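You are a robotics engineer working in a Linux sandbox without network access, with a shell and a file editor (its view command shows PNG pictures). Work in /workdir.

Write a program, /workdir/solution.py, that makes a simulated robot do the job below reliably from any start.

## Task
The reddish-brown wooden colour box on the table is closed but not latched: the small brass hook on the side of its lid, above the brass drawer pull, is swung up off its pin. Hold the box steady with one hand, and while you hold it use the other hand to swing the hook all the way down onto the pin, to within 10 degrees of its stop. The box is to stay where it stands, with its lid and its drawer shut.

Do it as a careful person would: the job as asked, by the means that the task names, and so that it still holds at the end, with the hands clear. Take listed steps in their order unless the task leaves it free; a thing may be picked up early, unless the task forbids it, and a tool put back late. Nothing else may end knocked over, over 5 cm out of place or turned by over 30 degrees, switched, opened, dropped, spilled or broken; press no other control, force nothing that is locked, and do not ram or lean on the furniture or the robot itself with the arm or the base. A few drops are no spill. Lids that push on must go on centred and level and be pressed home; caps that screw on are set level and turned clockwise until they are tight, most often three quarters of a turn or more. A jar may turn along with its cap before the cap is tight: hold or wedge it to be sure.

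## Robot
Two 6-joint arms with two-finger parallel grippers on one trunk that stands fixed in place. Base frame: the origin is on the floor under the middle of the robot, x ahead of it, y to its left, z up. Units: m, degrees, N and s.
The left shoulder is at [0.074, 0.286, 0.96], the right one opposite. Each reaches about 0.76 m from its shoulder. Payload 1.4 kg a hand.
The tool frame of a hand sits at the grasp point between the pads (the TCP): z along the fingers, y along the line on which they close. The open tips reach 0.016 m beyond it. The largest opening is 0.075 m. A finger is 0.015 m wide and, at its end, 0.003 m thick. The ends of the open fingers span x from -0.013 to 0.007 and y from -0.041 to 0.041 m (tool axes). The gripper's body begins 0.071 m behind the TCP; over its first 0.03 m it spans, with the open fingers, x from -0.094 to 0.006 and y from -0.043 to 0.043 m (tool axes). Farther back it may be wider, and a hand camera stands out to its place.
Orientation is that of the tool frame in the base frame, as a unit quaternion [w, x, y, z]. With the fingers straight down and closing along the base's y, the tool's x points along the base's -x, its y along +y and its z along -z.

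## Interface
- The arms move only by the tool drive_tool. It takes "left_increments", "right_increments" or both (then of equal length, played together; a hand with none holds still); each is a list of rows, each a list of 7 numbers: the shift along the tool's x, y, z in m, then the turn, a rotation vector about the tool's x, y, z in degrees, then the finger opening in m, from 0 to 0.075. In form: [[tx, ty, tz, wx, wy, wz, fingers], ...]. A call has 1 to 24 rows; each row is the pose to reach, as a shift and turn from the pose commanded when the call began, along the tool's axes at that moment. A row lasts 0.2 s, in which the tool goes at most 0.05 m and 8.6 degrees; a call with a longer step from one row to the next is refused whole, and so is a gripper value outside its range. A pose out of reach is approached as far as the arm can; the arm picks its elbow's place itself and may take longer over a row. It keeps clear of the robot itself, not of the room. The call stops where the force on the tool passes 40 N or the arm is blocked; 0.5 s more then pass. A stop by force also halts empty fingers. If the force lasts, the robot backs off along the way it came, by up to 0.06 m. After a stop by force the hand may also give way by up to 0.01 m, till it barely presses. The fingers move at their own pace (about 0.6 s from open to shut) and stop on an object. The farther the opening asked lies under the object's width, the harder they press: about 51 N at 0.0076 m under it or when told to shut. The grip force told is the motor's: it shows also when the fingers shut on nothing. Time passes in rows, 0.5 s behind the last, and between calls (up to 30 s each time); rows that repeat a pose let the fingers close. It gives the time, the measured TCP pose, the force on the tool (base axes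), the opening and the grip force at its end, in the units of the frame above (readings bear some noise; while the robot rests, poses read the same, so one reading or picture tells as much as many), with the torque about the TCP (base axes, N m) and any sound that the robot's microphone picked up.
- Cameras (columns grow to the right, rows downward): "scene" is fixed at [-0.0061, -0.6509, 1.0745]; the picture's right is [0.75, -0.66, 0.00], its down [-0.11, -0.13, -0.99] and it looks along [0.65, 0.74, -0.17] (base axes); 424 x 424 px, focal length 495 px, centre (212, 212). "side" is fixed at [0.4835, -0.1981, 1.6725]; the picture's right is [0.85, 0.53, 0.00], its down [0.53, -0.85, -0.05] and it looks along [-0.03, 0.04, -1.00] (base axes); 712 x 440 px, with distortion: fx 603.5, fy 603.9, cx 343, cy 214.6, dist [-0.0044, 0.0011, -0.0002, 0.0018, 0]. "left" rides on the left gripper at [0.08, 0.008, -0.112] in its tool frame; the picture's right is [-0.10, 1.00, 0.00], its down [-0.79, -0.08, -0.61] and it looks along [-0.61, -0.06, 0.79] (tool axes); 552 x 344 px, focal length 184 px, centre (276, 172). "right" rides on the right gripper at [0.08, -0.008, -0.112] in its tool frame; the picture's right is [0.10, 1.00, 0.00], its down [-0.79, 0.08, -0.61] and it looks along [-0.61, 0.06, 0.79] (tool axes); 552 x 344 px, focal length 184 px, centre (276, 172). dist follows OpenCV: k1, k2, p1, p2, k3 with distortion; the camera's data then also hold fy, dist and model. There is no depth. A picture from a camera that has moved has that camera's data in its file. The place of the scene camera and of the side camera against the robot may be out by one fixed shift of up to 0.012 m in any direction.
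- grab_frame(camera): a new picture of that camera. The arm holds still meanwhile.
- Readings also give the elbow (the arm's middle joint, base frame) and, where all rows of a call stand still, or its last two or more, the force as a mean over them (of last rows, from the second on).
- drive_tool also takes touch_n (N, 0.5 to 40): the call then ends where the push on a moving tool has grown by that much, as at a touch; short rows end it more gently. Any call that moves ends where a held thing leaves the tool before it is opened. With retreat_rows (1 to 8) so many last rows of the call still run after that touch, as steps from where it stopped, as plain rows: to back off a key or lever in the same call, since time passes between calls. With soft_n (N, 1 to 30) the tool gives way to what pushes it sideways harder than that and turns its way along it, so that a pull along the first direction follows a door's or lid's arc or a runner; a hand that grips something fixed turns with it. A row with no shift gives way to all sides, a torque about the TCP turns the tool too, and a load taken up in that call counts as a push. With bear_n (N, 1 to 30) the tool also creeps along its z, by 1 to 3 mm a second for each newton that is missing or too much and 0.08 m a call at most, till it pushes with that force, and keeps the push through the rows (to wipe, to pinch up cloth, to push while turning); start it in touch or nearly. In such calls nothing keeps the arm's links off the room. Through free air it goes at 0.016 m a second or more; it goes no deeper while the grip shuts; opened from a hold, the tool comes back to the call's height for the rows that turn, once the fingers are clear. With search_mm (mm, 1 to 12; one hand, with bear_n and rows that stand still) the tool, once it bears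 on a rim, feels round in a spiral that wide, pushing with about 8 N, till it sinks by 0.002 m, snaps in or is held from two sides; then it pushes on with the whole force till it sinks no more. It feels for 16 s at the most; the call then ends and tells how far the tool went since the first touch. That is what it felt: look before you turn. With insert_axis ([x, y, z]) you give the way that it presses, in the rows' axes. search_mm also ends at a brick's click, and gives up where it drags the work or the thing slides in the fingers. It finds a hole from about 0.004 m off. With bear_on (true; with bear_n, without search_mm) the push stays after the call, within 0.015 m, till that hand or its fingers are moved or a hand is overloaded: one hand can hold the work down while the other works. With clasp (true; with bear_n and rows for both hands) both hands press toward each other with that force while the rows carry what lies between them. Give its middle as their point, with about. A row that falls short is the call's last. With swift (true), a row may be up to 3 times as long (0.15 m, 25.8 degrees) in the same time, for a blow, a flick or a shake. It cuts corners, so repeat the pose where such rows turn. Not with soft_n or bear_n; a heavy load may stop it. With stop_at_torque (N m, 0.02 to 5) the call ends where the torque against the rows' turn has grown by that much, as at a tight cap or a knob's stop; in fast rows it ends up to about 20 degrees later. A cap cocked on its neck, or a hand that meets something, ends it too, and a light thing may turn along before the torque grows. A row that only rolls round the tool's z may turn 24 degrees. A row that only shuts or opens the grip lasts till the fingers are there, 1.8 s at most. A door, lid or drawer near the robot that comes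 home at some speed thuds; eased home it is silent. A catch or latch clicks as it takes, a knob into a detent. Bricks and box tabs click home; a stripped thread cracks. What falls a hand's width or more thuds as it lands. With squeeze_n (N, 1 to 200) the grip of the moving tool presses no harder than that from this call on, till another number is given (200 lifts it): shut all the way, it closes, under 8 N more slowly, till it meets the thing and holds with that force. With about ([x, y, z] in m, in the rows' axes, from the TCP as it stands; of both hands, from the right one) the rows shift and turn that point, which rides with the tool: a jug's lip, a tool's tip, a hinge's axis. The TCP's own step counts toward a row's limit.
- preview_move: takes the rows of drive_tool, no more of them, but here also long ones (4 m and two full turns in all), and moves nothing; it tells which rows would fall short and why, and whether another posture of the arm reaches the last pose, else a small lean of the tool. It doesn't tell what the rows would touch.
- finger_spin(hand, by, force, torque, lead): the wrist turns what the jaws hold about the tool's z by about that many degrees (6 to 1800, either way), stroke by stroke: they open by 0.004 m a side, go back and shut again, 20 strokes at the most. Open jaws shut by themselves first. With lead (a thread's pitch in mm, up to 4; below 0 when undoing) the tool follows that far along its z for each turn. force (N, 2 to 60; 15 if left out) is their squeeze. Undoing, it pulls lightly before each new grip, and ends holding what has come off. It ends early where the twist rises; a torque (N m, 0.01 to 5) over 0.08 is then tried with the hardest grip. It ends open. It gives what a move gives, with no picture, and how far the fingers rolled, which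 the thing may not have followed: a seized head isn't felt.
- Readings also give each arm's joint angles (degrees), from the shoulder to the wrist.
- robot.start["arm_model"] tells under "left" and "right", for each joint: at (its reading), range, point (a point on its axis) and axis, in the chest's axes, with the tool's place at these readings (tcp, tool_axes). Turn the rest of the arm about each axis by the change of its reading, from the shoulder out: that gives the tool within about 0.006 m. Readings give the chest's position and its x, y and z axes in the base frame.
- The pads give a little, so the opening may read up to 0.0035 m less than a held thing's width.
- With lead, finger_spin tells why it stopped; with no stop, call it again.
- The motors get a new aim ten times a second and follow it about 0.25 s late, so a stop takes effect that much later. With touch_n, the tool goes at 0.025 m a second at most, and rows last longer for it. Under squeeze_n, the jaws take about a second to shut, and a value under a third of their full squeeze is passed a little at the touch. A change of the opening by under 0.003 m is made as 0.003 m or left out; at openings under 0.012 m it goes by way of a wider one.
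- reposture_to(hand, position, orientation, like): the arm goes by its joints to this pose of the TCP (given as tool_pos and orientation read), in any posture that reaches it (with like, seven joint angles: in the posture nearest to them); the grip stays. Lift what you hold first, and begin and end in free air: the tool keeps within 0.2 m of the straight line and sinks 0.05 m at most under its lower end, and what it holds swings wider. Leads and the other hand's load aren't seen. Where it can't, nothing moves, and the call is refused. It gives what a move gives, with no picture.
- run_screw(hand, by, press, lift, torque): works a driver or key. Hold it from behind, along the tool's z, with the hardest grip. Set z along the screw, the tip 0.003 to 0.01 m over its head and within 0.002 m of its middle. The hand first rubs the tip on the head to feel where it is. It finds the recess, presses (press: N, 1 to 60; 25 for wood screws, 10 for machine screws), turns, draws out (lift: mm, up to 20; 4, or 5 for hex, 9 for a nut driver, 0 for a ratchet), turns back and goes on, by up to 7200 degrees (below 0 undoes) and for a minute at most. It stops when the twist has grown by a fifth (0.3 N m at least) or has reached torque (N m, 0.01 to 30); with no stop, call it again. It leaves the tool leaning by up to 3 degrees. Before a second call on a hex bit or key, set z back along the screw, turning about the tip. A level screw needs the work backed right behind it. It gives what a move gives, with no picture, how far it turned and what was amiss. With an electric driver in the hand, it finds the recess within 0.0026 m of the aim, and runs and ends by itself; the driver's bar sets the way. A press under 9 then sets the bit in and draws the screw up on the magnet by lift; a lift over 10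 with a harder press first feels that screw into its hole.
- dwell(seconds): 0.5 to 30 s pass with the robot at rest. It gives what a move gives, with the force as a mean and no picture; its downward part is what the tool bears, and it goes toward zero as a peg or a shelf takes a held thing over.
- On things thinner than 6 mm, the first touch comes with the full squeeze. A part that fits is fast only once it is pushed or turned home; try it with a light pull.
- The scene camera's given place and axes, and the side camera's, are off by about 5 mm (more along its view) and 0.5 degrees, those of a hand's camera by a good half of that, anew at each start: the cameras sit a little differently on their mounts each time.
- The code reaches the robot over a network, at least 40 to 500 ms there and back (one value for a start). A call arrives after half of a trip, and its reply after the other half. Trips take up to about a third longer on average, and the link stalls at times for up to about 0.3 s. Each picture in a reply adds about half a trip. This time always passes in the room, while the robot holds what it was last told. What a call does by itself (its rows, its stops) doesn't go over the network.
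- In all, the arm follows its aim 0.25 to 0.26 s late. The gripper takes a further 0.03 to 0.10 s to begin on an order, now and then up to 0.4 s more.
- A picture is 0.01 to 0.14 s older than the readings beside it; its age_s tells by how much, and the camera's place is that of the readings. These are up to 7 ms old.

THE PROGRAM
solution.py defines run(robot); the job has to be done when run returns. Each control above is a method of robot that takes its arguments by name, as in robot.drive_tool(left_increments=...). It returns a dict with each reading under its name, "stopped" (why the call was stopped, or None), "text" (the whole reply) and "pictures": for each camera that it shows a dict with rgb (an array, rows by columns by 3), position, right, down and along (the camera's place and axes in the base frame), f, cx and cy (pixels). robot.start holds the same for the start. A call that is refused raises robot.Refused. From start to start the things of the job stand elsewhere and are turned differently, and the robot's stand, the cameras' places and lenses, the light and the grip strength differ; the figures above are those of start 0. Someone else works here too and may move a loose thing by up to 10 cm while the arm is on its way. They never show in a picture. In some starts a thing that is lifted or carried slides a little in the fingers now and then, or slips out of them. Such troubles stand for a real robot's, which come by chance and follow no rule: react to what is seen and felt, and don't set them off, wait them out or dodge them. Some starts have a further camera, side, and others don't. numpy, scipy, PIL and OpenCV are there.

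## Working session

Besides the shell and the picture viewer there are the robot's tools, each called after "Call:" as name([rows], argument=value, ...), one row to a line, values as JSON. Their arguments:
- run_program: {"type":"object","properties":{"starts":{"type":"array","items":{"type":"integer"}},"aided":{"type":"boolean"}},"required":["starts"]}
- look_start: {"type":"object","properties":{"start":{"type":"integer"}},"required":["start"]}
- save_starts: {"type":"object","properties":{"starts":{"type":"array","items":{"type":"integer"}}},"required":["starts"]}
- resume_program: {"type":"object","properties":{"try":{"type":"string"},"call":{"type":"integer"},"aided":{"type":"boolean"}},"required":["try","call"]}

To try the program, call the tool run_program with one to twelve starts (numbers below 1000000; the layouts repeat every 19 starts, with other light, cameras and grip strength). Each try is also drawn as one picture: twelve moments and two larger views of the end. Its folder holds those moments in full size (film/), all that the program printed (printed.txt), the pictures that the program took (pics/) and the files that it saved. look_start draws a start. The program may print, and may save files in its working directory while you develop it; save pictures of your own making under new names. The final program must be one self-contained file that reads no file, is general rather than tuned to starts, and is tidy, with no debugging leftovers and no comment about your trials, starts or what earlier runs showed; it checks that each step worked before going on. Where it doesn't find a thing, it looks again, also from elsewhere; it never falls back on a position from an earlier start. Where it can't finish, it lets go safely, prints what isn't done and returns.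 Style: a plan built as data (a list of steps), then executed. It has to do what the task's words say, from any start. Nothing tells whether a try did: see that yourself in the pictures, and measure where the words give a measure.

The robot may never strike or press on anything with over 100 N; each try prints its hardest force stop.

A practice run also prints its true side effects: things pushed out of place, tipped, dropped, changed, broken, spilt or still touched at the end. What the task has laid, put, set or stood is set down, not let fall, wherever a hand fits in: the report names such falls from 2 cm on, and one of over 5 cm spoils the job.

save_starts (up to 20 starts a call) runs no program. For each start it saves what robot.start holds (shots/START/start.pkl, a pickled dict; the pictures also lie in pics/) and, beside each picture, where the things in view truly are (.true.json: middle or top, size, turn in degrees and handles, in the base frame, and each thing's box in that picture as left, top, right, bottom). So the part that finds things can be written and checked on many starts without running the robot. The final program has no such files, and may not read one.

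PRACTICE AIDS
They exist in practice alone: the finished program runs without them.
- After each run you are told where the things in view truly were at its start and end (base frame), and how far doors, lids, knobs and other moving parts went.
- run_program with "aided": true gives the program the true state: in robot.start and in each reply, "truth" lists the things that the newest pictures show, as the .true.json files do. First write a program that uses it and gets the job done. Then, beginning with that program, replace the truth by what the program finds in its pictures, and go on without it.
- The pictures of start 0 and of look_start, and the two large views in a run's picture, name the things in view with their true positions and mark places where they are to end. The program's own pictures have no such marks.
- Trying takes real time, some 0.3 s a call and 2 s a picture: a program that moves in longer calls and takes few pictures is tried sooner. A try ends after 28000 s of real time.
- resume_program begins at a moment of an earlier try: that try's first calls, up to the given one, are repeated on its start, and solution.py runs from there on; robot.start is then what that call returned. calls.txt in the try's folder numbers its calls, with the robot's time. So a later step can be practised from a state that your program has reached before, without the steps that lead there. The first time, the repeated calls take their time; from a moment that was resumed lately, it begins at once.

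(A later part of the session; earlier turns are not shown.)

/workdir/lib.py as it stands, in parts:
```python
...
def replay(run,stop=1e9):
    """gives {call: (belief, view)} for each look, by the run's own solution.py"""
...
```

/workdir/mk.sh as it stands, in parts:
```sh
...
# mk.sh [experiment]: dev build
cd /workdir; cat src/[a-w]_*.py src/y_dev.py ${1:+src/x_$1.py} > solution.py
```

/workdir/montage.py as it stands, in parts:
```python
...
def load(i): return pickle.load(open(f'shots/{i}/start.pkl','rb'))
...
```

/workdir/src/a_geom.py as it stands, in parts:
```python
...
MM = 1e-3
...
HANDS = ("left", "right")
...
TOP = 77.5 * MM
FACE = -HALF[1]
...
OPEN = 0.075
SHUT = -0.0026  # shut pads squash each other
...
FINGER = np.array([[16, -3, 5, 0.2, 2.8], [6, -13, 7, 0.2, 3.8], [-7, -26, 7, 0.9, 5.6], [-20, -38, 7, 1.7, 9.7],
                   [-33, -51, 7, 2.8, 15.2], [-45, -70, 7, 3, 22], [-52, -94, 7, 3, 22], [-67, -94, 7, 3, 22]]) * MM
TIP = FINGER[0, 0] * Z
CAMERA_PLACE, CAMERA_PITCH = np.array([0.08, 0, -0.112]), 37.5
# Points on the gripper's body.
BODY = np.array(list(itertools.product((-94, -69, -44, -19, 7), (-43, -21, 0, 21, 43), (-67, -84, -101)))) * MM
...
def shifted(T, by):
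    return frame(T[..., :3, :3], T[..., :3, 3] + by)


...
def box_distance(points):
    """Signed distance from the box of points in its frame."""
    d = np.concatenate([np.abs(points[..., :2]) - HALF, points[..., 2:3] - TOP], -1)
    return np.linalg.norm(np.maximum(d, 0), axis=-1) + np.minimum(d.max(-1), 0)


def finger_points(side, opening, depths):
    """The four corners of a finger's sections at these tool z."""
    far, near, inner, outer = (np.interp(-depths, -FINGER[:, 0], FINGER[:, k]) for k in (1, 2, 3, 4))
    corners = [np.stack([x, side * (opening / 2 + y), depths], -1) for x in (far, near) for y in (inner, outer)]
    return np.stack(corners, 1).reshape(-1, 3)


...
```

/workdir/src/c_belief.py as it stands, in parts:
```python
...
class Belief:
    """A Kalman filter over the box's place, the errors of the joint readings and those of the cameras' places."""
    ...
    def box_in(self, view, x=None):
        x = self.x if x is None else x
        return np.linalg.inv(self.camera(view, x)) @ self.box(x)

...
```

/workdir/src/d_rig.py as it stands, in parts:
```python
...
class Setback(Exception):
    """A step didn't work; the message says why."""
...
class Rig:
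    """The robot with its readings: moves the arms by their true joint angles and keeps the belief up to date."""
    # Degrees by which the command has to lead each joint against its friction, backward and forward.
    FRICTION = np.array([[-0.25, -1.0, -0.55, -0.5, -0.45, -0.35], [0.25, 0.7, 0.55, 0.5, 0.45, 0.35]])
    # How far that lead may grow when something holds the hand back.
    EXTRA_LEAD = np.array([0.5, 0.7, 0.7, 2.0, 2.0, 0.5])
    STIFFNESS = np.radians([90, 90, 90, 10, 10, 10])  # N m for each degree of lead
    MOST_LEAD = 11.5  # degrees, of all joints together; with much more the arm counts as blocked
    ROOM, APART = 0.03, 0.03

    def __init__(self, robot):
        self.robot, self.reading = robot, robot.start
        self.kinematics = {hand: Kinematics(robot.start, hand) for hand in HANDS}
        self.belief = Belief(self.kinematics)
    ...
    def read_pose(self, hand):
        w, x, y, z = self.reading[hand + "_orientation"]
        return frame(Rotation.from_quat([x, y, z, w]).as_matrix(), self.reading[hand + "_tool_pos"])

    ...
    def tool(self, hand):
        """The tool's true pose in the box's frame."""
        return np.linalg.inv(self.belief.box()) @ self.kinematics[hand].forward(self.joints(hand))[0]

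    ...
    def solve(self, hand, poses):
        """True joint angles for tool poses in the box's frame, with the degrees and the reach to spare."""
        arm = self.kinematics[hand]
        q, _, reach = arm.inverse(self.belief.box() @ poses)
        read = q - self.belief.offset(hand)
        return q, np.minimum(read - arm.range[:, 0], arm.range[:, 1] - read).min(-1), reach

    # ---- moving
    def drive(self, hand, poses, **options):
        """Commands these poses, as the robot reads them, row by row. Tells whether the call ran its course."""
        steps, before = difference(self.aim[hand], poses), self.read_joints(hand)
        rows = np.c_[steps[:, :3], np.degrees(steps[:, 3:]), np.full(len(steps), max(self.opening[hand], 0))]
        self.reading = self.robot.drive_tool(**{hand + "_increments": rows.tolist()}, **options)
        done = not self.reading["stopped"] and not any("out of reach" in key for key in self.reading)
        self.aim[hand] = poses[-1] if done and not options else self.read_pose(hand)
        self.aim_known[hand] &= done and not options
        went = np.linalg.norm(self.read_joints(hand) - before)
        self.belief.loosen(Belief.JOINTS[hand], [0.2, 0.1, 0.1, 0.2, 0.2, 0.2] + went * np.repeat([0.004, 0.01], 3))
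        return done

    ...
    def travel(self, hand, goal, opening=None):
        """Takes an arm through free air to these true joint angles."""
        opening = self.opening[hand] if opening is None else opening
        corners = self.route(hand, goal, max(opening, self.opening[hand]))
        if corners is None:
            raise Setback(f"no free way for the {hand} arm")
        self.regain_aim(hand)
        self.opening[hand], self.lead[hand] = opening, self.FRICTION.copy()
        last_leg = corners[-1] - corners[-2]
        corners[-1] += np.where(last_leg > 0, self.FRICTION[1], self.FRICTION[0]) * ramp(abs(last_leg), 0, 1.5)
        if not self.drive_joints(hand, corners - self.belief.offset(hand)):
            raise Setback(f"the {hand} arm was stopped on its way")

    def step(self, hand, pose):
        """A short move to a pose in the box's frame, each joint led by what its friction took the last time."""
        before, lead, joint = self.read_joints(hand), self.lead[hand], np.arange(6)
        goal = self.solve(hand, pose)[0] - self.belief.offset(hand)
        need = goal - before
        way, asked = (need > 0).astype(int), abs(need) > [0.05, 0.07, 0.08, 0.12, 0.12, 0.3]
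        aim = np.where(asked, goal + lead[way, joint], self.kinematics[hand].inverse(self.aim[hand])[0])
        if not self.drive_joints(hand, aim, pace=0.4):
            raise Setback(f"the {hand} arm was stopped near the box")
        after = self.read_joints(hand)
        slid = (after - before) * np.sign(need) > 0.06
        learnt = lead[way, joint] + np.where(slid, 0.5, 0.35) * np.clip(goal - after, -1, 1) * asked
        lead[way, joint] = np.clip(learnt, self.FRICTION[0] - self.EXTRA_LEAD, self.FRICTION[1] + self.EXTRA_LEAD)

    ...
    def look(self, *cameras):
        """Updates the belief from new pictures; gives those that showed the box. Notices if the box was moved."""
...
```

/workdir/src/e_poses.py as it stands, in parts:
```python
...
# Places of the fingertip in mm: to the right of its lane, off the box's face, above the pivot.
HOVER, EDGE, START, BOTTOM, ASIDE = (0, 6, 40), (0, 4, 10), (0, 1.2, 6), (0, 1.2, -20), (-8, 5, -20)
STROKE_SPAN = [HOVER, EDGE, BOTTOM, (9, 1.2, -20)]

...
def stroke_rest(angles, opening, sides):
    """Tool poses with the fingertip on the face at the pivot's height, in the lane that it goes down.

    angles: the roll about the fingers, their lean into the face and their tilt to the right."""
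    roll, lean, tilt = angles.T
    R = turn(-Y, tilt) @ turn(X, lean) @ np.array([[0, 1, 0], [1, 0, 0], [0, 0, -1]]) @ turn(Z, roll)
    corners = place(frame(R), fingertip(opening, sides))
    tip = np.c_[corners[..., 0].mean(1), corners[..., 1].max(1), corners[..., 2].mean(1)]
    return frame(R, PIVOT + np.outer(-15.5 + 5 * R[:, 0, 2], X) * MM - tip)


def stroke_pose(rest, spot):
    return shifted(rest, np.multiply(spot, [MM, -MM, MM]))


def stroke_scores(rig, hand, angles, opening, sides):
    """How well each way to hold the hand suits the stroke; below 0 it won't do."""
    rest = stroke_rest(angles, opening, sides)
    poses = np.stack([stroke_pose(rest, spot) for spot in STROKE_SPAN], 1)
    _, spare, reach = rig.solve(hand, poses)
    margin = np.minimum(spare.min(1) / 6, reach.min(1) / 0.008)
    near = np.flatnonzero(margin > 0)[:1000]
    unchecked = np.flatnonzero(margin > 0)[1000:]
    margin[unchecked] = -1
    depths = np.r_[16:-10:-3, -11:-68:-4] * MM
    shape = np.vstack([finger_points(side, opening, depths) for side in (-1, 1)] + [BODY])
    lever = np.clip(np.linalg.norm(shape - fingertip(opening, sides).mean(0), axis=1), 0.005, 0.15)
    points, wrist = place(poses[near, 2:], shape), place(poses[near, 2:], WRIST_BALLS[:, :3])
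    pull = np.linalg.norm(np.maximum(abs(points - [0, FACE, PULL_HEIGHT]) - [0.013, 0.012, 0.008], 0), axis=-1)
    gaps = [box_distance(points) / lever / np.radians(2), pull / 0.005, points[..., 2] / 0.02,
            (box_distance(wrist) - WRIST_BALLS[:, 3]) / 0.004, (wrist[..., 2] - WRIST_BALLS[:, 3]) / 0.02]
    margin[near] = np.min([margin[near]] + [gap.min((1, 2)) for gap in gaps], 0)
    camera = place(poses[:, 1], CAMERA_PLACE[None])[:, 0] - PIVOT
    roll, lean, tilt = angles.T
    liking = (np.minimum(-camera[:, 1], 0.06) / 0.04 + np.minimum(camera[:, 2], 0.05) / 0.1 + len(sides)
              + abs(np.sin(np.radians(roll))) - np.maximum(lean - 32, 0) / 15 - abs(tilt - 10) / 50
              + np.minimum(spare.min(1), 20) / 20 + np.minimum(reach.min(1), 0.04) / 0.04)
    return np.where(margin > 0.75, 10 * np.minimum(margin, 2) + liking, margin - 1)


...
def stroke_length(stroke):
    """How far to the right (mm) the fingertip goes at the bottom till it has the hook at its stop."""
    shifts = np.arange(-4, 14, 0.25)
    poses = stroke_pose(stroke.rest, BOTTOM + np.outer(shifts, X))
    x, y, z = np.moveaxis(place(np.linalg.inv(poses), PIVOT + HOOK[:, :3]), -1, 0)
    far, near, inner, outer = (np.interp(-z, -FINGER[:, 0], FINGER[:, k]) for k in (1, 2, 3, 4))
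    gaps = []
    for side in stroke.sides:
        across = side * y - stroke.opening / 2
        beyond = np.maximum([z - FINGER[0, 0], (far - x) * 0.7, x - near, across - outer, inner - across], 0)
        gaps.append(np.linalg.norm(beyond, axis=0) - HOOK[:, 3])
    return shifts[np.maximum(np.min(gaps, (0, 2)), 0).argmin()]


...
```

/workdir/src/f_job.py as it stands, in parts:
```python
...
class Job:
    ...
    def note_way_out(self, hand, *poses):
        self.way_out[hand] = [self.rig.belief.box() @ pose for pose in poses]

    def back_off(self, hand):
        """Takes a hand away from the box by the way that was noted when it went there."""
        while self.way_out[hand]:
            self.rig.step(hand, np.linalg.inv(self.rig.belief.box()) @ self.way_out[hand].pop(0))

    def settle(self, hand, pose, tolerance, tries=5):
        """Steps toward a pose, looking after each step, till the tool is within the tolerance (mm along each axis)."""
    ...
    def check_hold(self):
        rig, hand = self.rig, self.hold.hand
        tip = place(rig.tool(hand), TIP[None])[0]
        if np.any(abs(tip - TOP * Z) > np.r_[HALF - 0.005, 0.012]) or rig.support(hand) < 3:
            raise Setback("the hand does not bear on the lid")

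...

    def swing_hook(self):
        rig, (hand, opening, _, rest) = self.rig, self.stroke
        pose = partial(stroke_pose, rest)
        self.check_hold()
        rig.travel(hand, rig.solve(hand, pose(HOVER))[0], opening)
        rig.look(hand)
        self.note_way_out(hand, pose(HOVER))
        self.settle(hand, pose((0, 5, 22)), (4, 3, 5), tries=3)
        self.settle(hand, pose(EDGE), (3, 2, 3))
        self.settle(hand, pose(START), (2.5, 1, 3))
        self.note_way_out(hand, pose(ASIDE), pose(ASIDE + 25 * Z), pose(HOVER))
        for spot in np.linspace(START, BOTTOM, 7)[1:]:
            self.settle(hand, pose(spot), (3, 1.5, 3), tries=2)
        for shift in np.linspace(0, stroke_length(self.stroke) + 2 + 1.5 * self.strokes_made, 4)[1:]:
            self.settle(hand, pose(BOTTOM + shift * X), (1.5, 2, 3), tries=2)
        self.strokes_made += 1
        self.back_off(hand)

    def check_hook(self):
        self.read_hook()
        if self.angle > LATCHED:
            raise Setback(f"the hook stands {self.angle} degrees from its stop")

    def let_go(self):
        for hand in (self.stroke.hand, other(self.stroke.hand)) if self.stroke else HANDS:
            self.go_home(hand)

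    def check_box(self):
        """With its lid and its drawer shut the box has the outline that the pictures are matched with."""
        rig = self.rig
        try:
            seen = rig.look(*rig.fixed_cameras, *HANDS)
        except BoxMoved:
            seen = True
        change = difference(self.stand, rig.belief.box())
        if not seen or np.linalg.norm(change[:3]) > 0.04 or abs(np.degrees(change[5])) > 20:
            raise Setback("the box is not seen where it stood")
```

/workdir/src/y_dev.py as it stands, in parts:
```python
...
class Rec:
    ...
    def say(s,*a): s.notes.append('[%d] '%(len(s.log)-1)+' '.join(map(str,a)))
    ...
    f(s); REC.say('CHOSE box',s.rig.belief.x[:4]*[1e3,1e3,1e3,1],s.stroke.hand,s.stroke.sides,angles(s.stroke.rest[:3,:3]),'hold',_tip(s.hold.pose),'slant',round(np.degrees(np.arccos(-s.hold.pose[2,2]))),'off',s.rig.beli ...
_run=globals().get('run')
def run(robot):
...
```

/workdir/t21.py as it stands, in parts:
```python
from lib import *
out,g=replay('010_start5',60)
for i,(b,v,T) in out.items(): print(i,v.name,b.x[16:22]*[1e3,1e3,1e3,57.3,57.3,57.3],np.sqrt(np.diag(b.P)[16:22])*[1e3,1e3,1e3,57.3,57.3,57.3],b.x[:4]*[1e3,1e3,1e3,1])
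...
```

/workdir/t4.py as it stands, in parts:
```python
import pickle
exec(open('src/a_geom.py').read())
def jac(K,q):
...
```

```bash
cd /workdir; python3 - <<'E'
s=open('src/y_dev.py').read()
s=s.replace("_run=globals().get('run')","""def _named(st):
    def f(job):
        REC.say('STEP',st.name)
        try: getattr(Job,st.action.__name__)(job)
        except Setback as e: REC.say('SETBACK',e,job.rig.reading['stopped']); raise
    return st._replace(action=f)
PLAN=[_named(st) for st in PLAN]
_run=globals().get('run')""")
open('src/y_dev.py','w').write(s)
E
awk -F'[][]' '$2>38 && $2<125' runs/011_start18/notes.txt | cut -c1-175 | sed 's/err \[[^]]*\] dq/dq/' | head -75; grep -n -i stop runs/011_start18/calls.txt | cut -c1-300 | head -3
```

```text
[40]   look left 89/96 err [ 0.3  0.8 -3.1] hook 79.8 0.4s
[40]   hook_angle 80 0.21
[41] support right 9.31 tip [58.8 42.4 83.1] lag [0.1 3.9 2.2 6.1 0.7 0.3] [2.21, 0.45, 9.31]
[41] travel left [30. 51. 64. 32. 86. 93.]
[43]   look left 47/73 err [0.4 1.8 1.8] hook 79.8 1.0s
[44] step left to [ -5.7 -81.6  87.9] dq [-0.1  1.4  2.2 -3.1 -0.7  0.3] lag [-0.3  0.8  0.1 -0.2 -0.4  0.2] F [4.0, -3.0, 0.9]
[45]   look left 46/67 err [ 2.3 -0.9 -0.6] hook 79.7 0.5s
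[46] step left to [ -5.7 -80.6  75.9] dq [-0.2  1.   0.7 -1.7  0.1 -0.2] lag [-0.3  0.9  0.1 -0.3 -0.4 -0.5] F [-0.3, -0.9, 1.8]
[47]   look left 51/70 err [-0.1  0.1  1. ] hook 79.7 0.7s
[48] step left to [ -5.7 -77.8  71.9] dq [-0.1  0.9 -0.6 -0.4 -0.1 -0.4] lag [-0.3  1.1 -0.8 -0.2 -0.4 -0.1] F [-6.7, 3.1, 0.9]
[49]   look left 50/69 err [-0.5 -0.3  0.5] hook 79.7 0.5s
[50] step left to [ -5.7 -77.8  67.6] dq [-0.1  0.8 -0.1 -0.3 -0.2 -0. ] lag [-0.2  0.7  0.6 -0.7 -0.2 -0.1] F [-0.4, -1.1, 1.1]
[51]   look left 53/69 err [-0.2 -0.3 -1.1] hook 78.7 0.1s
[52] step left to [ -5.7 -77.8  63.2] dq [-0.   0.   1.2 -1.6 -0.1 -0.1] lag [-0.2  0.7  0.1 -0.2 -0.1 -0. ] F [4.3, -3.2, 1.1]
[53]   look left 53/69 err [-0.1 -0.5 -1.2] hook 58.3 0.2s
[54] step left to [ -5.7 -77.8  58.9] dq [-0.   0.2  0.  -0.2 -0.  -0.1] lag [-0.2  0.9  0.4 -0.7 -0.1  0.1] F [-0.5, 0.0, 2.1]
[55]   look left 53/69 err [-0.4 -0.1  1.8] hook 51.6 0.2s
[56] step left to [ -5.7 -77.8  54.6] dq [-0.   0.2  0.6 -1.  -0.1  0.1] lag [-0.1  1.2  0.2 -0.7  0.  -0. ] F [-0.2, 0.5, 3.3]
[57]   look left 55/69 err [-0.4 -0.2  2.8] hook 38.5 0.2s
[58] step left to [ -5.7 -77.8  50.2] dq [ 0.3  0.   0.2 -0.2  0.2 -0.1] lag [ 0.   1.8  0.3 -1.3  0.4  0.1] F [-8.0, 4.9, 5.3]
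[59]   look left 57/72 err [-0.  -0.3  6.8] hook 38.5 0.1s
[60] step left to [ -5.7 -77.8  50.2] dq [-0.   0.  -0.1  0.1 -0.1 -0. ] lag [ 0.1  2.   0.6 -1.8  0.5  0.1] F [-6.5, 5.0, 6.1]
[61]   look left 56/71 err [-0.3 -0.2  7.2] hook 38.5 0.1s
[62] step left to [ -5.7 -77.8  45.9] dq [-0.  0. -0. -0. -0. -0.] lag [ 0.1  2.5  1.  -2.9  0.5  0.1] F [-6.4, 4.1, 6.1]
[63]   look left 56/71 err [-0.3 -0.2 11.6] hook 38.5 0.2s
[65] step left to [-13.6 -80.6  45.7] dq [-0.8 -1.3  2.6 -3.2 -0.3 -0.9] lag [-0.3 -0.8  0.4 -0.5 -0.4 -0.1] F [5.5, -3.7, -1.8]
[66] step left to [-13.6 -80.6  70.7] dq [-0.1 -2.5 -1.4  4.3 -0.2  0.3] lag [-0.2 -0.4 -1.3  1.4 -0.2  0.4] F [-1.4, 0.2, -2.5]
[67] step left to [ -5.6 -81.6 105.7] dq [ 0.9 -1.9 -4.4  6.8  0.7  0.7] lag [ 0.2 -0.7 -0.9  1.1  0.5  0.5] F [1.5, 0.1, -3.4]
[67] travel left [42. 14. 82. 86. 93. 39.]
[70] step right to [ 62.7  44.1 128.9] dq [-0.6 -8.7 -3.1  1.5 -1.4  0. ] lag [ 0.   7.6 -7.1 10.4  0.6  0.2] F [-1.9, 0.8, -2.0]
[70] travel right [29. 10. 95. 74. 90. 25.]
[71] travel right [  4.  53.  53.  40.  57. -13.]
[75]   look side 42/66 scene 35/59 right 24/24 err [-12.5  18.5  64.1] hook 5.7 0.3s
[76] step right to [ 69.2  27.9 101.2] dq [ 0.3  2.9  1.7 -3.3  0.3 -0.3] lag [ 0.2  5.7 -0.6  8.1  2.2 -0.9] F [-6.1, -1.1, -0.8]
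[77]   look right 29/32 err [-15.5  22.3  59.6] hook 5.7 0.1s
[78] step right to [ 69.2  27.9 101.2] dq [ 0.   0.2 -0.3  0.1  0.2  0.1] lag [ 0.3  5.9 -1.4  8.5  2.4 -1.2] F [-5.3, -0.6, -0.2]
[79]   look right 29/33 err [-15.7  23.   59.1] hook 5.7 0.1s
[80] step right to [ 69.2  27.9 101.2] dq [ 0.1  0.1 -0.2  0.   0.9 -0.1] lag [ 0.2  6.1 -1.8  8.9  2.1 -1.2] F [-3.9, -1.0, -0.5]
[81]   look right 31/34 err [-14.9  25.   58.2] hook 5.7 0.1s
[82] step right to [69.2 27.9 85.2] dq [ 0.   1.7  0.6 -1.   0.3  0.1] lag [ 0.2  5.1  0.8  7.2  2.1 -1.3] F [-4.3, 0.0, 0.9]
[83]   look right 35/42 err [-15.1  24.6  54. ] hook 5.7 0.1s
[84] step right to [69.2 27.9 85.2] dq [-0.3  0.4 -0.1  0.3  0.2 -0.5] lag [-0.1  4.7  1.2  7.3  2.  -0.9] F [0.3, 0.2, 1.7]
[85]   look right 36/48 err [-13.6  24.4  49.3] hook 5.7 0.5s
[86] step right to [69.2 27.9 85.2] dq [0.  0.1 0.8 0.  0.  0. ] lag [-0.3  4.7  0.7  7.8  2.  -0.9] F [-8.8, 0.0, -0.1]
[87]   look right 38/55 err [-12.3  21.2  43.3] hook 5.7 0.5s
[88] step right to [69.2 27.9 81.2] dq [-0.1 -0.1  0.2 -0.2  0.1  0. ] lag [-0.3  5.   0.9  7.5  1.9 -1. ] F [-4.6, 0.1, 0.0]
[89] step right to [69.2 27.9 79.2] dq [-0.   0.2 -0.1 -0.1 -0.1  0. ] lag [-0.3  4.9  1.4  7.2  2.  -1. ] F [-1.3, -0.9, 1.6]
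[91] support right -0.07 tip [ 48.6  64.9 159.8] lag [ 0.   4.1 -1.3  8.7  1.6 -1. ] [7.26, 0.25, -0.07]
[93] support right -0.28 tip [ 49.7  63.4 157.3] lag [ 0.   4.4 -0.7  8.7  1.9 -1.2] [4.03, 0.05, -0.28]
[95] support right 0.51 tip [ 51.6  60.8 152.4] lag [ 0.   4.8 -0.9  9.   2.2 -1.1] [4.4, 0.07, 0.51]
[97] support right -0.02 tip [ 54.5  58.7 149.6] lag [ 0.1  5.2 -0.4  8.6  2.4 -1.1] [-3.19, -0.01, -0.02]
[99] support right 0.99 tip [ 56.8  56.7 141.8] lag [ 0.   4.9  0.6  7.7  2.2 -1.1] [-1.95, -0.04, 0.99]
[100]   look right 35/43 err [-11.8  29.1  62.6] hook 5.7 0.1s
[101] step right to [ 68.9  27.7 131. ] dq [ 0.1 -1.2 -6.1  9.9 -2.5 -0. ] lag [ 0.2  5.9 -4.1  9.9  1.4 -1.2] F [-1.0, 0.2, -2.6]
[101] travel right [29. 10. 95. 75. 90. 24.]
[102] travel right [11. 49. 55. 44. 77. -3.]
[106]   look side 39/63 scene 38/61 right 28/31 err [-13.7  19.9  64.5] hook 5.7 0.4s
[107] step right to [ 66.2   4.9 100.4] dq [ 0.2  2.2  3.4 -4.4  0.1 -0. ] lag [ 0.2  6.7 -1.9  8.2  1.1 -0. ] F [-1.2, -0.5, 1.6]
[108]   look right 31/42 err [-14.8  22.7  59.7] hook 5.7 0.4s
[109] step right to [ 66.2   4.9 100.4] dq [ 0.1  0.7 -0.5  0.2  0.1 -0. ] lag [ 0.3  6.5 -2.5  8.4  1.2 -0. ] F [-6.2, -0.9, -0.9]
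[110]   look right 32/45 err [-15.1  23.5  55.3] hook 5.7 0.6s
[111] step right to [ 66.2   4.9 100.4] dq [ 0.  0. -0.  0.  0.  0.] lag [ 0.4  6.7 -3.   9.   1.5 -0. ] F [-2.1, -0.4, -0.3]
[112]   look right 31/45 err [-15.3  23.4  55.3] hook 5.7 0.3s
[113] step right to [66.2  4.9 84.4] dq [ 0.2  1.2  1.5 -1.8  0.8 -0. ] lag [ 0.2  6.2 -1.   8.   0.8  0. ] F [0.4, 0.0, 2.1]
[114]   look right 32/52 err [-14.4  23.5  52.7] hook 5.7 0.5s
[115] step right to [66.2  4.9 84.4] dq [ 0.1  0.3 -1.   0.5 -1.1 -0.1] lag [ 0.2  5.9 -1.4  7.9  0.4  0.1] F [-7.1, -1.9, -0.2]
[116]   look right 31/50 err [-18.9  22.6  56. ] hook 5.7 0.5s
[117] step right to [66.2  4.9 84.4] dq [-0.3  0.2  0.1  0.1  0.6  0.1] lag [-0.1  5.8 -1.5  8.3  1.1  0.1] F [-4.5, -0.5, 0.6]
[118]   look right 31/51 err [-16.9  23.1  53. ] hook 5.7 0.5s
[119] step right to [66.2  4.9 80.4] dq [-0.2  0.1  0.4 -0.3  0.1 -0.1] lag [-0.   5.9 -0.6  7.9  1.1  0.1] F [-2.9, -0.1, 1.6]
[120] step right to [66.2  4.9 78.4] dq [ 0.2  0.1 -0.1 -0.2  0.1 -0. ] lag [ 0.2  5.9 -0.3  7.7  1.1  0.2] F [0.2, -0.3, 1.2]
[122] support right -2.16 tip [ 44.2  39.9 162.3] lag [ 0.2  4.9 -2.7  8.6  0.8 -0.1] [-0.1, 0.18, -2.16]
[124] support right -0.02 tip [ 45.5  38.4 160.5] lag [ 0.1  5.4 -2.4  9.2  1.  -0.1] [3.76, 0.5, -0.02]
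```

```bash
cd /workdir; cat > tr.py <<'E'
import sys,re
import numpy as np
def vec(l,k): return np.array(l.split(k+' [')[1].split(']')[0].split(),float)
for run in sys.argv[1:]:
    N=open(f'/workdir/runs/{run}/notes.txt').read().split('\n'); out=[]; 
    for a,b in zip(N,N[1:]):
        if 'CHOSE' in a: out.append('\n  '+re.sub(r'\s+',' ',a.split('CHOSE box')[1].split(' hold')[0])+'\n')
        if ' step ' in a and ' look ' in b and vec(a,'to')[2]<80 and abs(vec(a,'to')[0])<30 and vec(a,'to')[1]<-70:
            t=vec(a,'to'); e=vec(b,'err'); lag=vec(a,'lag')
            out.append('%s z%.0f e(%.0f,%.1f,%.0f) w%.1f,%.1f h%s|'%(a.split()[0],t[2]+e[2],e[0],-e[1],e[2],lag[3],lag[4],b.split('hook')[1].split()[0].split('.')[0]))
        if 'SETBACK' in a or 'hook_angle' in a: out.append('\n  '+a[:150]+'\n')
    print(run,*out)
E
python3 tr.py 011_start9 011_start13 011_start12 011_start1 | cut -c1-1500; python3 - <<'E'
import pickle
L=pickle.load(open('/workdir/runs/011_start18/log.pkl','rb')); print(L[64][2]['text'][:700])
L=pickle.load(open('/workdir/runs/011_start1/log.pkl','rb'))
for i,(n,k,r) in enumerate(L):
    if r.get('stopped'): print(i,r['stopped'])
E
```

```text
011_start9 
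  [42]   hook_angle 79 0.22
 [48] z75 e(-1,-0.2,-1) w-0.2,0.5 h79| [50] z70 e(-1,1.7,-2) w0.1,0.5 h79| [52] z71 e(-1,1.9,-1) w-1.2,0.5 h79| [54] z71 e(-1,1.6,-1) w-1.2,0.4 h79| [56] z71 e(-1,1.6,-1) w-1.5,0.4 h79| [58] z71 e(-1,1.5,-1) w-1.7,0.4 h79| [60] z67 e(-0,1.5,-1) w-1.0,0.4 h79| [62] z66 e(-0,1.7,-1) w-0.8,0.4 h79| [64] z64 e(-0,1.7,1) w-1.9,0.5 h73| [66] z64 e(-0,1.6,1) w-2.3,0.6 h71| [68] z57 e(1,1.2,-2) w-1.7,0.8 h40| [70] z56 e(1,1.1,2) w-2.2,0.9 h33| [72] z56 e(1,1.1,6) w-3.1,1.0 h33| [74] z56 e(1,1.1,6) w-3.5,1.2 h33| [76] z56 e(1,1.2,10) w-3.6,1.5 h32| [78] z56 e(1,1.0,10) w-3.5,1.7 h32| [80] z56 e(-1,0.8,10) w-3.6,1.6 h32| [82] z56 e(-1,0.8,10) w-3.4,1.6 h31| [84] z57 e(-3,0.7,11) w-4.2,1.7 h31| [86] z47 e(3,1.4,1) w-2.3,1.0 h-0| [88] z46 e(1,1.4,0) w-0.2,-0.0 h-0| 
  [94]   hook_angle 4 0.24

011_start13 
  [41]   hook_angle 78 0.21
 [48] z74 e(-2,0.6,-3) w-0.5,-0.5 h79| [50] z73 e(-1,1.9,1) w-0.4,-0.3 h79| [52] z72 e(-1,1.8,-0) w-0.5,-0.3 h79| [54] z71 e(-1,1.7,-1) w-1.0,-0.3 h79| [56] z71 e(-1,1.7,-1) w-1.1,-0.3 h79| [58] z71 e(-2,1.6,-1) w-1.2,-0.6 h79| [60] z68 e(-2,1.5,0) w-1.8,-0.6 h79| [62] z65 e(-0,1.8,1) w-2.0,-0.3 h67| [64] z59 e(-0,1.7,-4) w-1.4,0.5 h37| [66] z59 e(1,1.3,-0) w-1.9,0.3 h26| [68] z56 e(2,1.5,1) w-2.4,0.1 h17| [70] z56 e(1,1.1,5) w-3.3,0.0 h16| [72] z52 e(0,1.3,1) w-2.6,0.1 h10| [74] z50 e(0,1.3,4) w-3.1,0.2 h3| [76] z47 e(-0,1.2,0) w-2.3,0.0 h-0| [78] z39 e(-4,1.6,-7) w-0.1,-0.4 h-0| [80] z43 e(-3,2.1,-3) w-1.1,0.0 h-0| [82] z44 e(-4,1.9,-2) w-3.0,0.0 h-0| [84] z44 e(-4,2.1,-2) w-2.9,0.6 h-0| [86] z44 e(-7,1.9,-2) w-4.0,0.9 h-0| [88] z45 e(-6,1.8,-2) w-3.5,1.0 h-0| 
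  [95]   hook_angle 1 0.24

011_start12 
  [41]   hook_angle 80 0.22
 [47] z77 e(-4,-1.3,-0) w0.2,-0.1 h79| [49] z74 e(-3,-2.2,-3) w0.6,-0.3 h79| [51] z76 e(-2,-0.1,-1) w0.8,-0.4 h79| [53] z72 e(1,3.4,-0) w-0.4,-0.1 h79| [55] z72 e(0,0.4,-1) w0.5,-0.5 h79| [57] z72 e(2,-0.1,3) w0.5,-0.4 h79| [59] z70 e(1,-0.4,1) w0.3,-0.5 h79| [61] z67 e(1,-0.2,3) w0.3,-0.5 h72| [63] z65 e(0,-0.4,1) w0.4,-0.5 h66| [65] z62 e(1,-0.3,2) w0.2,-0.5 h54| [67] z55 e(-0,0.0,0) w-0.1,-0.5 h26| [69] z50 e(-1,-0.4,-0) w-0.6,-0.4 h17| [71] z44 e(-2,-0.2,-2) w-1.2,-0.3 h14| [73] z44 e(-2,0.3,-3) w-0.9,-0.1 h6| [75] z45 e(-1,0.1,-2) w-1.1,-0.7 h3| [77] z45 e(-3,0.3,-2) w-0.1,-0.7 h-0| [79] z44 e(-2,-0.3,-2) w-1.9,-0.6 h-0| [81] z43 e(-5,-0.3,-4) w-2.5,-0.5 h-0| [83] z43 e(-5,-0.1,-4) w-2.1,-0.5 h-0| 
  [89]   hook_angle 4 0.26

011_start1 
  [45]   hook_angle 81 0.12
 
  [103]   hook_angle 64 0.16
 
  [161]   hook_angle 56 0.07
 
  [163]   hook_angle 78 0.12

time: 98.8
left_tool_pos: [0.5528, -0.0629, 0.8291]
left_orientation: [0.083, -0.504, 0.809, -0.29]
left_force: [2.6, -1.6, -1.6]
left_torque: [-0.04, -0.05, 0.02]
left_gripper_width: 0.0
left_gripper_force: 38.5
left_joint angles: [30.5, 55.2, 0.0, 69.8, 20.4, 83.3, 96.3]
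left_elbow: [0.2638, 0.1799, 1.1109]
right_tool_pos: [0.6442, -0.1737, 0.8546]
right_orientation: [0.309, -0.278, 0.908, 0.05]
right_force: [1.6, 0.6, -0.3]
right_torque: [0.04, -0.13, 0.02]
right_gripper_width: 0.0
right_gripper_force: 38.4
right_joint angles: [11.2, 56.9, 0.0, 53.5, 34.1, 81.2, -20.1]
right_elbow: [0.2971, -0.253, 1.104]
left joints allow a turn about the tool's z of: [220.0, -20.0]
chest position: [0.0,
185 stopped in row 4 (right hand): the force on the tool passed its limit at 40 N (the readings are from after the stop); the commanded pose is now the measured one
```

```bash
cd /workdir; head -64 runs/011_start1/notes.txt | cut -c1-170 | sed 's/dq \[[^]]*\] //' | awk 'NR<12 || NR>24'; python3 - <<'E'
import pickle
L=pickle.load(open('/workdir/runs/011_start18/log.pkl','rb')); print(L[64][2]['stopped'])
E
```

```text
[4]    try [ 73.  -8. 130.] side 28/30 scene 51/62 left 0/0 right 0/0
[4] travel left [ 44.  59.  46.  17. 118.  59.]
[10]   look side 29/30 scene 50/62 left 60/79 err [ 7.1 -7.2 -0.6] hook 80.0 0.5s
[10]   pull side 0.0
[10]   pull scene 0.0
[10]   pull left 1.0
[10] travel left [-25.   6.  95.  77.  94. -28.]
[12] travel right [32. 45. 60. 37. 97.  6.]
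[17]   look side 28/30 scene 55/62 right 65/77 err [ 16.1   1.7 -16.6] hook 80.0 1.2s
[17]   pull side 0.0
[17]   pull scene 0.0
[35] support left 3.06 tip [-73.1   5.1  76. ] lag [-0.   1.6  1.5  3.1 -0.   0.7] [-5.28, 2.31, 3.06]
[37] support left 3.86 tip [-74.    5.5  75.7] lag [ 0.   2.2  1.4  4.5 -0.   0.9] [-3.66, 1.24, 3.86]
[39] support left 5.46 tip [-74.1   4.8  75.2] lag [-0.1  2.7  1.6  5.6 -0.2  1.1] [-3.45, 1.4, 5.46]
[41] support left 6.14 tip [-74.3   4.8  74.7] lag [-0.1  3.1  2.   6.7 -0.1  1.2] [-2.3, 1.1, 6.14]
[42]   look left 71/80 err [0.3 0.6 1.2] hook 79.9 0.1s
[43] support left 6.3 tip [-72.5   5.6  77.8] lag [-0.1  3.1  2.   6.7 -0.1  1.2] [-2.72, 0.92, 6.3]
[43] travel right [  5.  47.  90. -22.  65.   2.]
[45]   look right 92/101 err [-2.3  6.3  2.7] hook 79.8 0.2s
[45]   hook_angle 81 0.12
[46] support left 6.38 tip [-72.6   5.8  77.8] lag [-0.1  3.1  2.   6.7 -0.1  1.2] [-2.41, 0.75, 6.38]
[46] travel right [10. 49. 69. 15. 78. -8.]
[48]   look right 73/90 err [ 0.9 -8.6  2.1] hook 79.8 1.0s
[49] step right to [ 32.7 -95.   87.4] err [-1.7 -0.2 -0.5] lag [ 0.2  0.7  0.5 -0.8 -0.2  0.3] F [-1.6, 0.1, 1.5]
[50]   look right 77/87 err [-0.3 -0.1 -0.4] hook 79.8 0.2s
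[51] step right to [ 32.7 -94.   75.4] err [-0.7 -1.2 -0.9] lag [ 0.2  1.  -0.2 -0.2  0.3  0.1] F [-0.2, -0.4, 1.2]
[52]   look right 74/83 err [-1.3  0.2 -1.1] hook 79.8 0.2s
[53] step right to [ 32.7 -91.2  71.4] err [-1.7 -2.7  0.6] lag [ 0.2  1.2 -0.5 -1.6  0.3  0.1] F [-2.9, -1.7, 3.1]
[54]   look right 76/83 err [-1.5 -2.5  0.3] hook 79.7 0.2s
[55] step right to [ 32.7 -91.2  71.4] err [-1.4 -2.5 -0.1] lag [ 0.3  1.1  0.5 -2.1  0.4  0.1] F [-1.2, -0.9, 3.8]
[56]   look right 77/83 err [-1.4 -2.   0.1] hook 79.7 0.2s
[57] step right to [ 32.7 -91.2  71.4] err [-1.2 -2.1  0. ] lag [ 0.3  1.1  1.1 -2.9  0.6  0.1] F [-3.9, -2.4, 4.2]
[58]   look right 76/83 err [-1.2 -1.8  0.2] hook 79.7 0.2s
[59] step right to [ 32.7 -91.2  71.4] err [-0.8 -1.8  2.1] lag [ 0.3 -0.6  0.5 -2.3  0.6  0. ] F [3.4, -0.8, -0.1]
[60]   look right 78/83 err [-1.3 -1.8  0.5] hook 79.7 0.2s
[61] step right to [ 32.7 -91.2  71.4] err [-1.2 -1.4 -1.5] lag [ 0.3  1.2  0.1 -1.9  0.9  0.1] F [-1.8, -2.8, 3.8]
[62]   look right 78/83 err [-1.2 -1.2  0.1] hook 79.7 0.1s
[63] step right to [ 32.7 -91.2  67. ] err [-1.1 -1.4  4.3] lag [ 0.4  1.7 -0.4 -2.9  1.3  0.1] F [-10.6, -3.7, 3.9]
[64]   look right 77/83 err [-1.  -1.2  4.8] hook 79.7 0.2s
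[65] step right to [ 32.7 -91.2  67. ] err [-1.1 -1.   4.1] lag [ 0.4  1.8  0.7 -3.3  1.5  0.1] F [-3.9, -2.2, 6.1]
[66]   look right 77/83 err [-1.2 -1.1  4.2] hook 79.7 0.2s
[67] step right to [ 32.7 -91.2  62.7] err [-0.7 -0.6  8.3] lag [ 0.5  2.2  1.  -4.   1.6  0.1] F [-2.5, -2.3, 8.2]
[68]   look right 76/82 err [-1.3 -0.7  8.8] hook 79.7 0.2s
[69] step right to [ 32.7 -91.2  62.7] err [-1.1  0.   8.6] lag [ 0.5  2.4  0.8 -3.3  2.2  0.1] F [-5.4, -2.5, 7.5]
[70]   look right 77/82 err [-0.9 -0.6  8.8] hook 79.6 0.2s
[71] step right to [ 32.7 -91.2  58.4] err [-0.8 -0.5 12.9] lag [ 0.6  2.8  1.1 -4.1  2.4  0.1] F [-6.1, -3.9, 9.7]
[72]   look right 77/82 err [-0.8 -0.7 13.3] hook 79.6 0.2s
[73] step right to [ 32.7 -91.2  58.4] err [-0.6 -0.1 13.4] lag [ 0.6  2.8  1.2 -4.   2.5  0. ] F [-4.1, -2.6, 10.1]
[74]   look right 79/84 err [-0.7 -0.5 13.6] hook 79.6 0.2s
[75] step right to [ 32.7 -91.2  54. ] err [ 0.4  2.  17.9] lag [ 0.6  3.2  1.1 -3.2  2.7  0. ] F [-5.3, -3.1, 9.9]
[76]   look right 81/85 err [-0.1 -0.  18. ] hook 79.6 0.2s
stopped in row 3 (left hand): the force on the tool passed its limit at 40 N (the readings are from after the stop); the commanded pose is now the measured one
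```

```bash
cd /workdir; cat > t22.py <<'E'
from lib import *
import multiprocessing as mp
np.set_printoptions(precision=2)
def job(a):
    run,ks=a; N=open(f'runs/{run}/notes.txt').read().split('\n')
    k0=[int(b[1:].split(']')[0]) for a,b in zip(N,N[1:]) if ' support ' in a and ' look ' in b][0]
    out,g=replay(run,max([k0]+ks)); np.set_printoptions(precision=2); R=[]
    for k,n,off in [(k0,-Z,-TOP)]+[(k,Y,FACE) for k in ks]:
        b,v,T=out[k]; op=OPEN if v.opening>0.05 else SHUT
        shape=np.vstack([finger_points(s,op,FINGER[:5,0]) for s in (-1,1)]); d=T[:3,:3].T@n; meas=off-T[:3,3]@n
        eye=np.linalg.inv(b.box_in(v))[:3,3]
        R.append((run,k,v.name,'lid' if k==k0 else 'face',d,(meas-(shape@d).max())*1e3,eye*1e3,b.x[Belief.CAMERA[v.name]][:3]*1e3,op))
    return R
A=[('011_start%d'%s,k) for s,k in ((1,[54,58]),(2,[]),(4,[]),(6,[]),(8,[]),(9,[56,66]),(12,[69]),(13,[56,62]),(15,[]),(16,[]),(17,[]),(18,[57]))]+[('010_start5',[56,94]),('008_start0',[72]),('009_start3',[68])]
with mp.Pool(2) as p: R=sum(p.map(job,A),[])
pickle.dump(R,open('contact.pkl','wb'))
for r in sorted(R,key=lambda r:r[3]): print(r[0],r[1],r[2],r[3],r[4].round(2),'gap %.1f'%r[5],'eye',r[6].round(),'mount',r[7].round(1),'open' if r[8]>0 else '')
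E
OMP_NUM_THREADS=1 python3 t22.py
```

```text
multiprocessing.pool.RemoteTraceback: 
"""
Traceback (most recent call last):
  File "/workdir/t22.py", line 9, in job
    b,v,T=out[k]; op=OPEN if v.opening>0.05 else SHUT
          ~~~^^^
KeyError: 69
"""

The above exception was the direct cause of the following exception:

Traceback (most recent call last):
  File "/workdir/t22.py", line 15, in <module>
    with mp.Pool(2) as p: R=sum(p.map(job,A),[])
                                ~~~~~^^^^^^^
KeyError: 69
```

```bash
cd /workdir; sed -i 's/out,g=replay(run,max(\[k0\]+ks))/out,g=replay(run,max([k0]+ks)+1)/; s/b,v,T=out\[k\];/b,v,T=out.get(k) or out[k+1];/' t22.py; OMP_NUM_THREADS=1 python3 t22.py 2>&1 | tail -32
```

```text
011_start1 54 right face [-0.63  0.33  0.7 ] gap 3.6 eye [ -11. -238.   99.] mount [ 0.9 -0.9 -2.8] open
011_start1 58 right face [-0.64  0.32  0.7 ] gap 2.9 eye [ -11. -237.  100.] mount [ 1.  -0.9 -2.8] open
011_start9 56 left face [-0.27 -0.83  0.5 ] gap 2.7 eye [  52. -170.  176.] mount [-0.8 -2.1  0.3] 
011_start9 66 left face [-0.26 -0.83  0.5 ] gap 2.8 eye [  53. -169.  170.] mount [-0.8 -2.2  0.3] 
011_start12 69 right face [-0.12  0.93  0.35] gap 0.8 eye [-133. -142.   90.] mount [-1.1  1.8 -0.1] 
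011_start13 56 right face [-0.05  0.89  0.45] gap 2.9 eye [-101. -148.  163.] mount [-2.3 -0.6  0.9] 
011_start13 62 right face [-0.05  0.89  0.45] gap 3.0 eye [-100. -148.  157.] mount [-2.3 -0.6  0.9] 
011_start18 57 left face [-0.13 -0.84  0.53] gap 1.4 eye [  55. -161.  171.] mount [-2.8  0.1 -2.4] 
010_start5 56 left face [-0.4  -0.65  0.65] gap 4.7 eye [  16. -203.  163.] mount [-1.7 -0.9 -3.8] 
010_start5 94 left face [-0.4  -0.64  0.65] gap 2.7 eye [  22. -202.  140.] mount [-1.7 -0.9 -3.8] 
008_start0 72 right face [0.   0.85 0.53] gap 0.5 eye [ -96. -153.  135.] mount [-2.7  3.7  4.4] 
009_start3 68 right face [0.95 0.19 0.26] gap 1.9 eye [-139.  -41.   99.] mount [ 3.6 -0.   2.8] 
011_start1 42 left lid [ 0.01 -0.7   0.72] gap -0.8 eye [-162.   75.  169.] mount [-2.1 -1.6  4.9] 
011_start2 37 left lid [0.42 0.27 0.87] gap 2.0 eye [-191.  -51.  156.] mount [-0.7 -1.9 -0.7] 
011_start4 43 left lid [0.37 0.57 0.74] gap -0.1 eye [-188.  -40.  140.] mount [-0.4  0.3  3.5] 
011_start6 37 left lid [-0.38  0.45  0.81] gap 0.4 eye [-117.  -61.  205.] mount [-0.5  0.4  5.8] 
011_start8 39 right lid [0.69 0.02 0.73] gap 2.8 eye [ 166. -128.  120.] mount [-0.7 -3.1 -1.7] 
011_start9 39 right lid [0.67 0.   0.74] gap 1.3 eye [179. -58. 123.] mount [ 0.6 -1.4 -3.2] 
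011_start12 37 left lid [0.25 0.48 0.84] gap 2.1 eye [-169.   63.  165.] mount [0.6 0.3 0.3] 
011_start13 37 left lid [0.42 0.26 0.87] gap 1.2 eye [-195.  -25.  155.] mount [ 0.7 -0.6  1.8] 
011_start15 39 left lid [0.52 0.52 0.68] gap 1.0 eye [-197.  -51.  123.] mount [ 1.7 -0.4  1.7] 
011_start16 39 right lid [ 0.02 -0.73  0.68] gap 0.6 eye [ 140. -123.  160.] mount [-2.  -0.6 -2.9] 
011_start17 38 left lid [-0.06 -0.76  0.64] gap 0.4 eye [-132.  108.  175.] mount [ 3.1 -3.3 -2.4] 
011_start18 37 right lid [0.57 0.12 0.81] gap 2.6 eye [171. -29. 138.] mount [ 3.9 -1.5  8.3] 
010_start5 38 right lid [-0.32 -0.66  0.67] gap 1.6 eye [  31. -109.  191.] mount [-0.3 -0.4 -4.7] 
008_start0 35 left lid [0.61 0.29 0.74] gap 1.4 eye [-194.  -25.  124.] mount [-3.1 -2.7 -0.8] 
009_start3 39 left lid [0.6  0.27 0.75] gap 0.4 eye [-95. 150. 128.] mount [ 0.4 -0.1 -3. ] 
```

```bash
cd /workdir
python3 - <<'E'
s=open('src/d_rig.py').read()
s=s.replace('''        self.aim[hand] = poses[-1] if done and not options else self.read_pose(hand)
        self.aim_known[hand] &= done and not options
''','''        self.aim[hand] = poses[-1]
        for halted in () if done else HANDS if self.reading["stopped"] else [hand]:
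            self.aim[halted], self.aim_known[halted] = self.read_pose(halted), False
''')
s=s.replace("def drive(self, hand, poses, **options):","def drive(self, hand, poses):").replace('rows.tolist()}, **options)','rows.tolist()})')
s=s.replace("EXTRA_LEAD = np.array([0.5, 0.7, 0.7, 2.0, 2.0, 0.5])","EXTRA_LEAD = np.array([0.4, 0.6, 0.6, 1.3, 1.3, 0.5])")
s=s.replace('''        self.opening[hand], self.lead[hand] = opening, self.FRICTION.copy()
''','''        self.opening[hand] = opening
        self.forget_leads(hand)
''')
s=s.replace('''    def step(self, hand, pose):''','''    def forget_leads(self, hand):
        self.lead[hand] = self.FRICTION.copy()

    def step(self, hand, pose):''')
open('src/d_rig.py','w').write(s)

s=open('src/a_geom.py').read()
s=s.replace('''TIP = FINGER[0, 0] * Z
''','''TIP = FINGER[0, 0] * Z
PROUD = 2.2 * MM  # a fingertip touches about that much sooner than its outline does
''')
open('src/a_geom.py','w').write(s)

s=open('src/e_poses.py').read()
s=s.replace('''HOVER, EDGE, START, BOTTOM, ASIDE = (0, 6, 40), (0, 4, 10), (0, 1.2, 6), (0, 1.2, -20), (-8, 5, -20)
STROKE_SPAN = [HOVER, EDGE, BOTTOM, (9, 1.2, -20)]''','''HOVER, EDGE, START, BOTTOM, ASIDE = np.array([(0, 4, 40), (0, 3, 15), (0, 1.5, 7), (0, 1.5, -20), (-8, 8, -19)])
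STROKE_SPAN = [HOVER, ASIDE, BOTTOM, BOTTOM + 9 * X]''')
s=s.replace("corners[..., 1].max(1), corners","corners[..., 1].max(1) + PROUD, corners")
s=s.replace('''def stroke_scores(''','''def stroke_spot(rest, pose):
    return (pose[:3, 3] - rest[:3, 3]) / [MM, -MM, MM]


def stroke_scores(''')
s=s.replace("gaps = [box_distance(points) / lever","gaps = [(box_distance(points) - PROUD) / lever")
s=s.replace("poses = stroke_pose(stroke.rest, BOTTOM + np.outer(shifts, X))","poses = shifted(stroke_pose(stroke.rest, BOTTOM + np.outer(shifts, X)), PROUD * Y)")
open('src/e_poses.py','w').write(s)

s=open('src/f_job.py').read()
old=s[s.index('    def swing_hook(self):'):s.index('    def check_hook(self):')]
new='''    def swing_hook(self):
        """The fingertip goes down just off the box's face, taking the hook along, and then pushes it to the right."""
        rig, (hand, opening, _, rest) = self.rig, self.stroke
        pose = partial(stroke_pose, rest)
        self.check_hold()
        rig.travel(hand, rig.solve(hand, pose(HOVER))[0], opening)
        self.note_way_out(hand, pose(HOVER))
        rig.look(hand)
        self.settle(hand, pose(EDGE), (3, 2, 3))
        self.note_way_out(hand, pose(ASIDE), pose(ASIDE + 30 * Z), pose(HOVER))
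        nearer, farther = (0, 1.2, -0.8, 2)[self.strokes_made % 4], 1.2 * min(self.strokes_made, 3)
        self.strokes_made += 1
        bottom = self.stroke_down(START - nearer * Y)
        for shift in np.linspace(0, stroke_length(self.stroke) + 2 + farther, 4)[1:]:
            self.settle(hand, pose(bottom + shift * X), (1.5, 2, 3), tries=2)
        rig.forget_leads(hand)
        self.back_off(hand)

    def stroke_down(self, spot):
        """Where the fingertip catches on an edge or a seam, it lifts and goes on a little farther out."""
        rig, (hand, _, _, rest) = self.rig, self.stroke
        self.settle(hand, stroke_pose(rest, spot), (2.5, 1.5, 3), tries=3)
        while spot[1] < START[1] + 5:
            if spot[2] <= BOTTOM[2]:
                return spot
            spot = np.r_[spot[:2], max(spot[2] - 4, BOTTOM[2])]
            self.settle(hand, stroke_pose(rest, spot), (3, 2, 3), tries=2)
            _, off, height = stroke_spot(rest, rig.tool(hand))
            if height > spot[2] + 4:
                rig.forget_leads(hand)
                spot = np.array([0, max(off, spot[1]) + 1.2, height + 3])
                self.settle(hand, stroke_pose(rest, spot), (3, 1, 3), tries=3)
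        self.note_way_out(hand, stroke_pose(rest, HOVER))
        raise Setback("the fingertip keeps catching on the box")

'''
s=s.replace(old,new)
open('src/f_job.py','w').write(s)
E
cat t16.py
```

```text
from lib import *
import time
class Fake:
    def __init__(s,st): s.start=st
def angles(R):
    z=R[:,2]; lean=np.degrees(np.arcsin(z[1])); tilt=np.degrees(np.arctan2(z[0],-z[2])); M=(turn(-Y,tilt)@turn(X,lean)@np.array([[0,1,0],[1,0,0],[0,0,-1]])).T@R
    return np.round([np.degrees(np.arctan2(M[1,0],M[0,0])),lean,tilt])
if __name__=='__main__':
  for i in eval(sys.argv[1]):
    st=pickle.load(open(f'shots/{i}/start.pkl','rb')); rig=Rig(Fake(st)); rig.belief.put_box(TR[i][0],TR[i][1],TR[i][3]); t=time.time()
    S=find_strokes(rig,HANDS); t1=t; s=f'{i}'
    for k,sk in enumerate(S):
        H=find_hold(rig,other(sk.hand),stroke_balls(rig,sk))
        if H:
            q=rig.solve(H.hand,H.pose)[0]; gap=ball_gap(rig.kinematics[H.hand].balls(q,SHUT),stroke_balls(rig,sk)); _,sp,re=rig.solve(sk.hand,stroke_pose(sk.rest,BOTTOM))
            s+=f' k={k} {sk.hand} {sk.sides} {angles(sk.rest[:3,:3])} sp {sp:.0f} re {re*1e3:.0f} len {stroke_length(sk)} hold {place(H.pose,np.array([[0,0,.016]]))[0,:2].round(3)*1e3} slant {np.degrees(np.arccos(-H.pose[2,2])):.0f} gap {gap*1e3:.0f} {q.round()} %.1fs'%(time.time()-t1); break
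    print(s)
```

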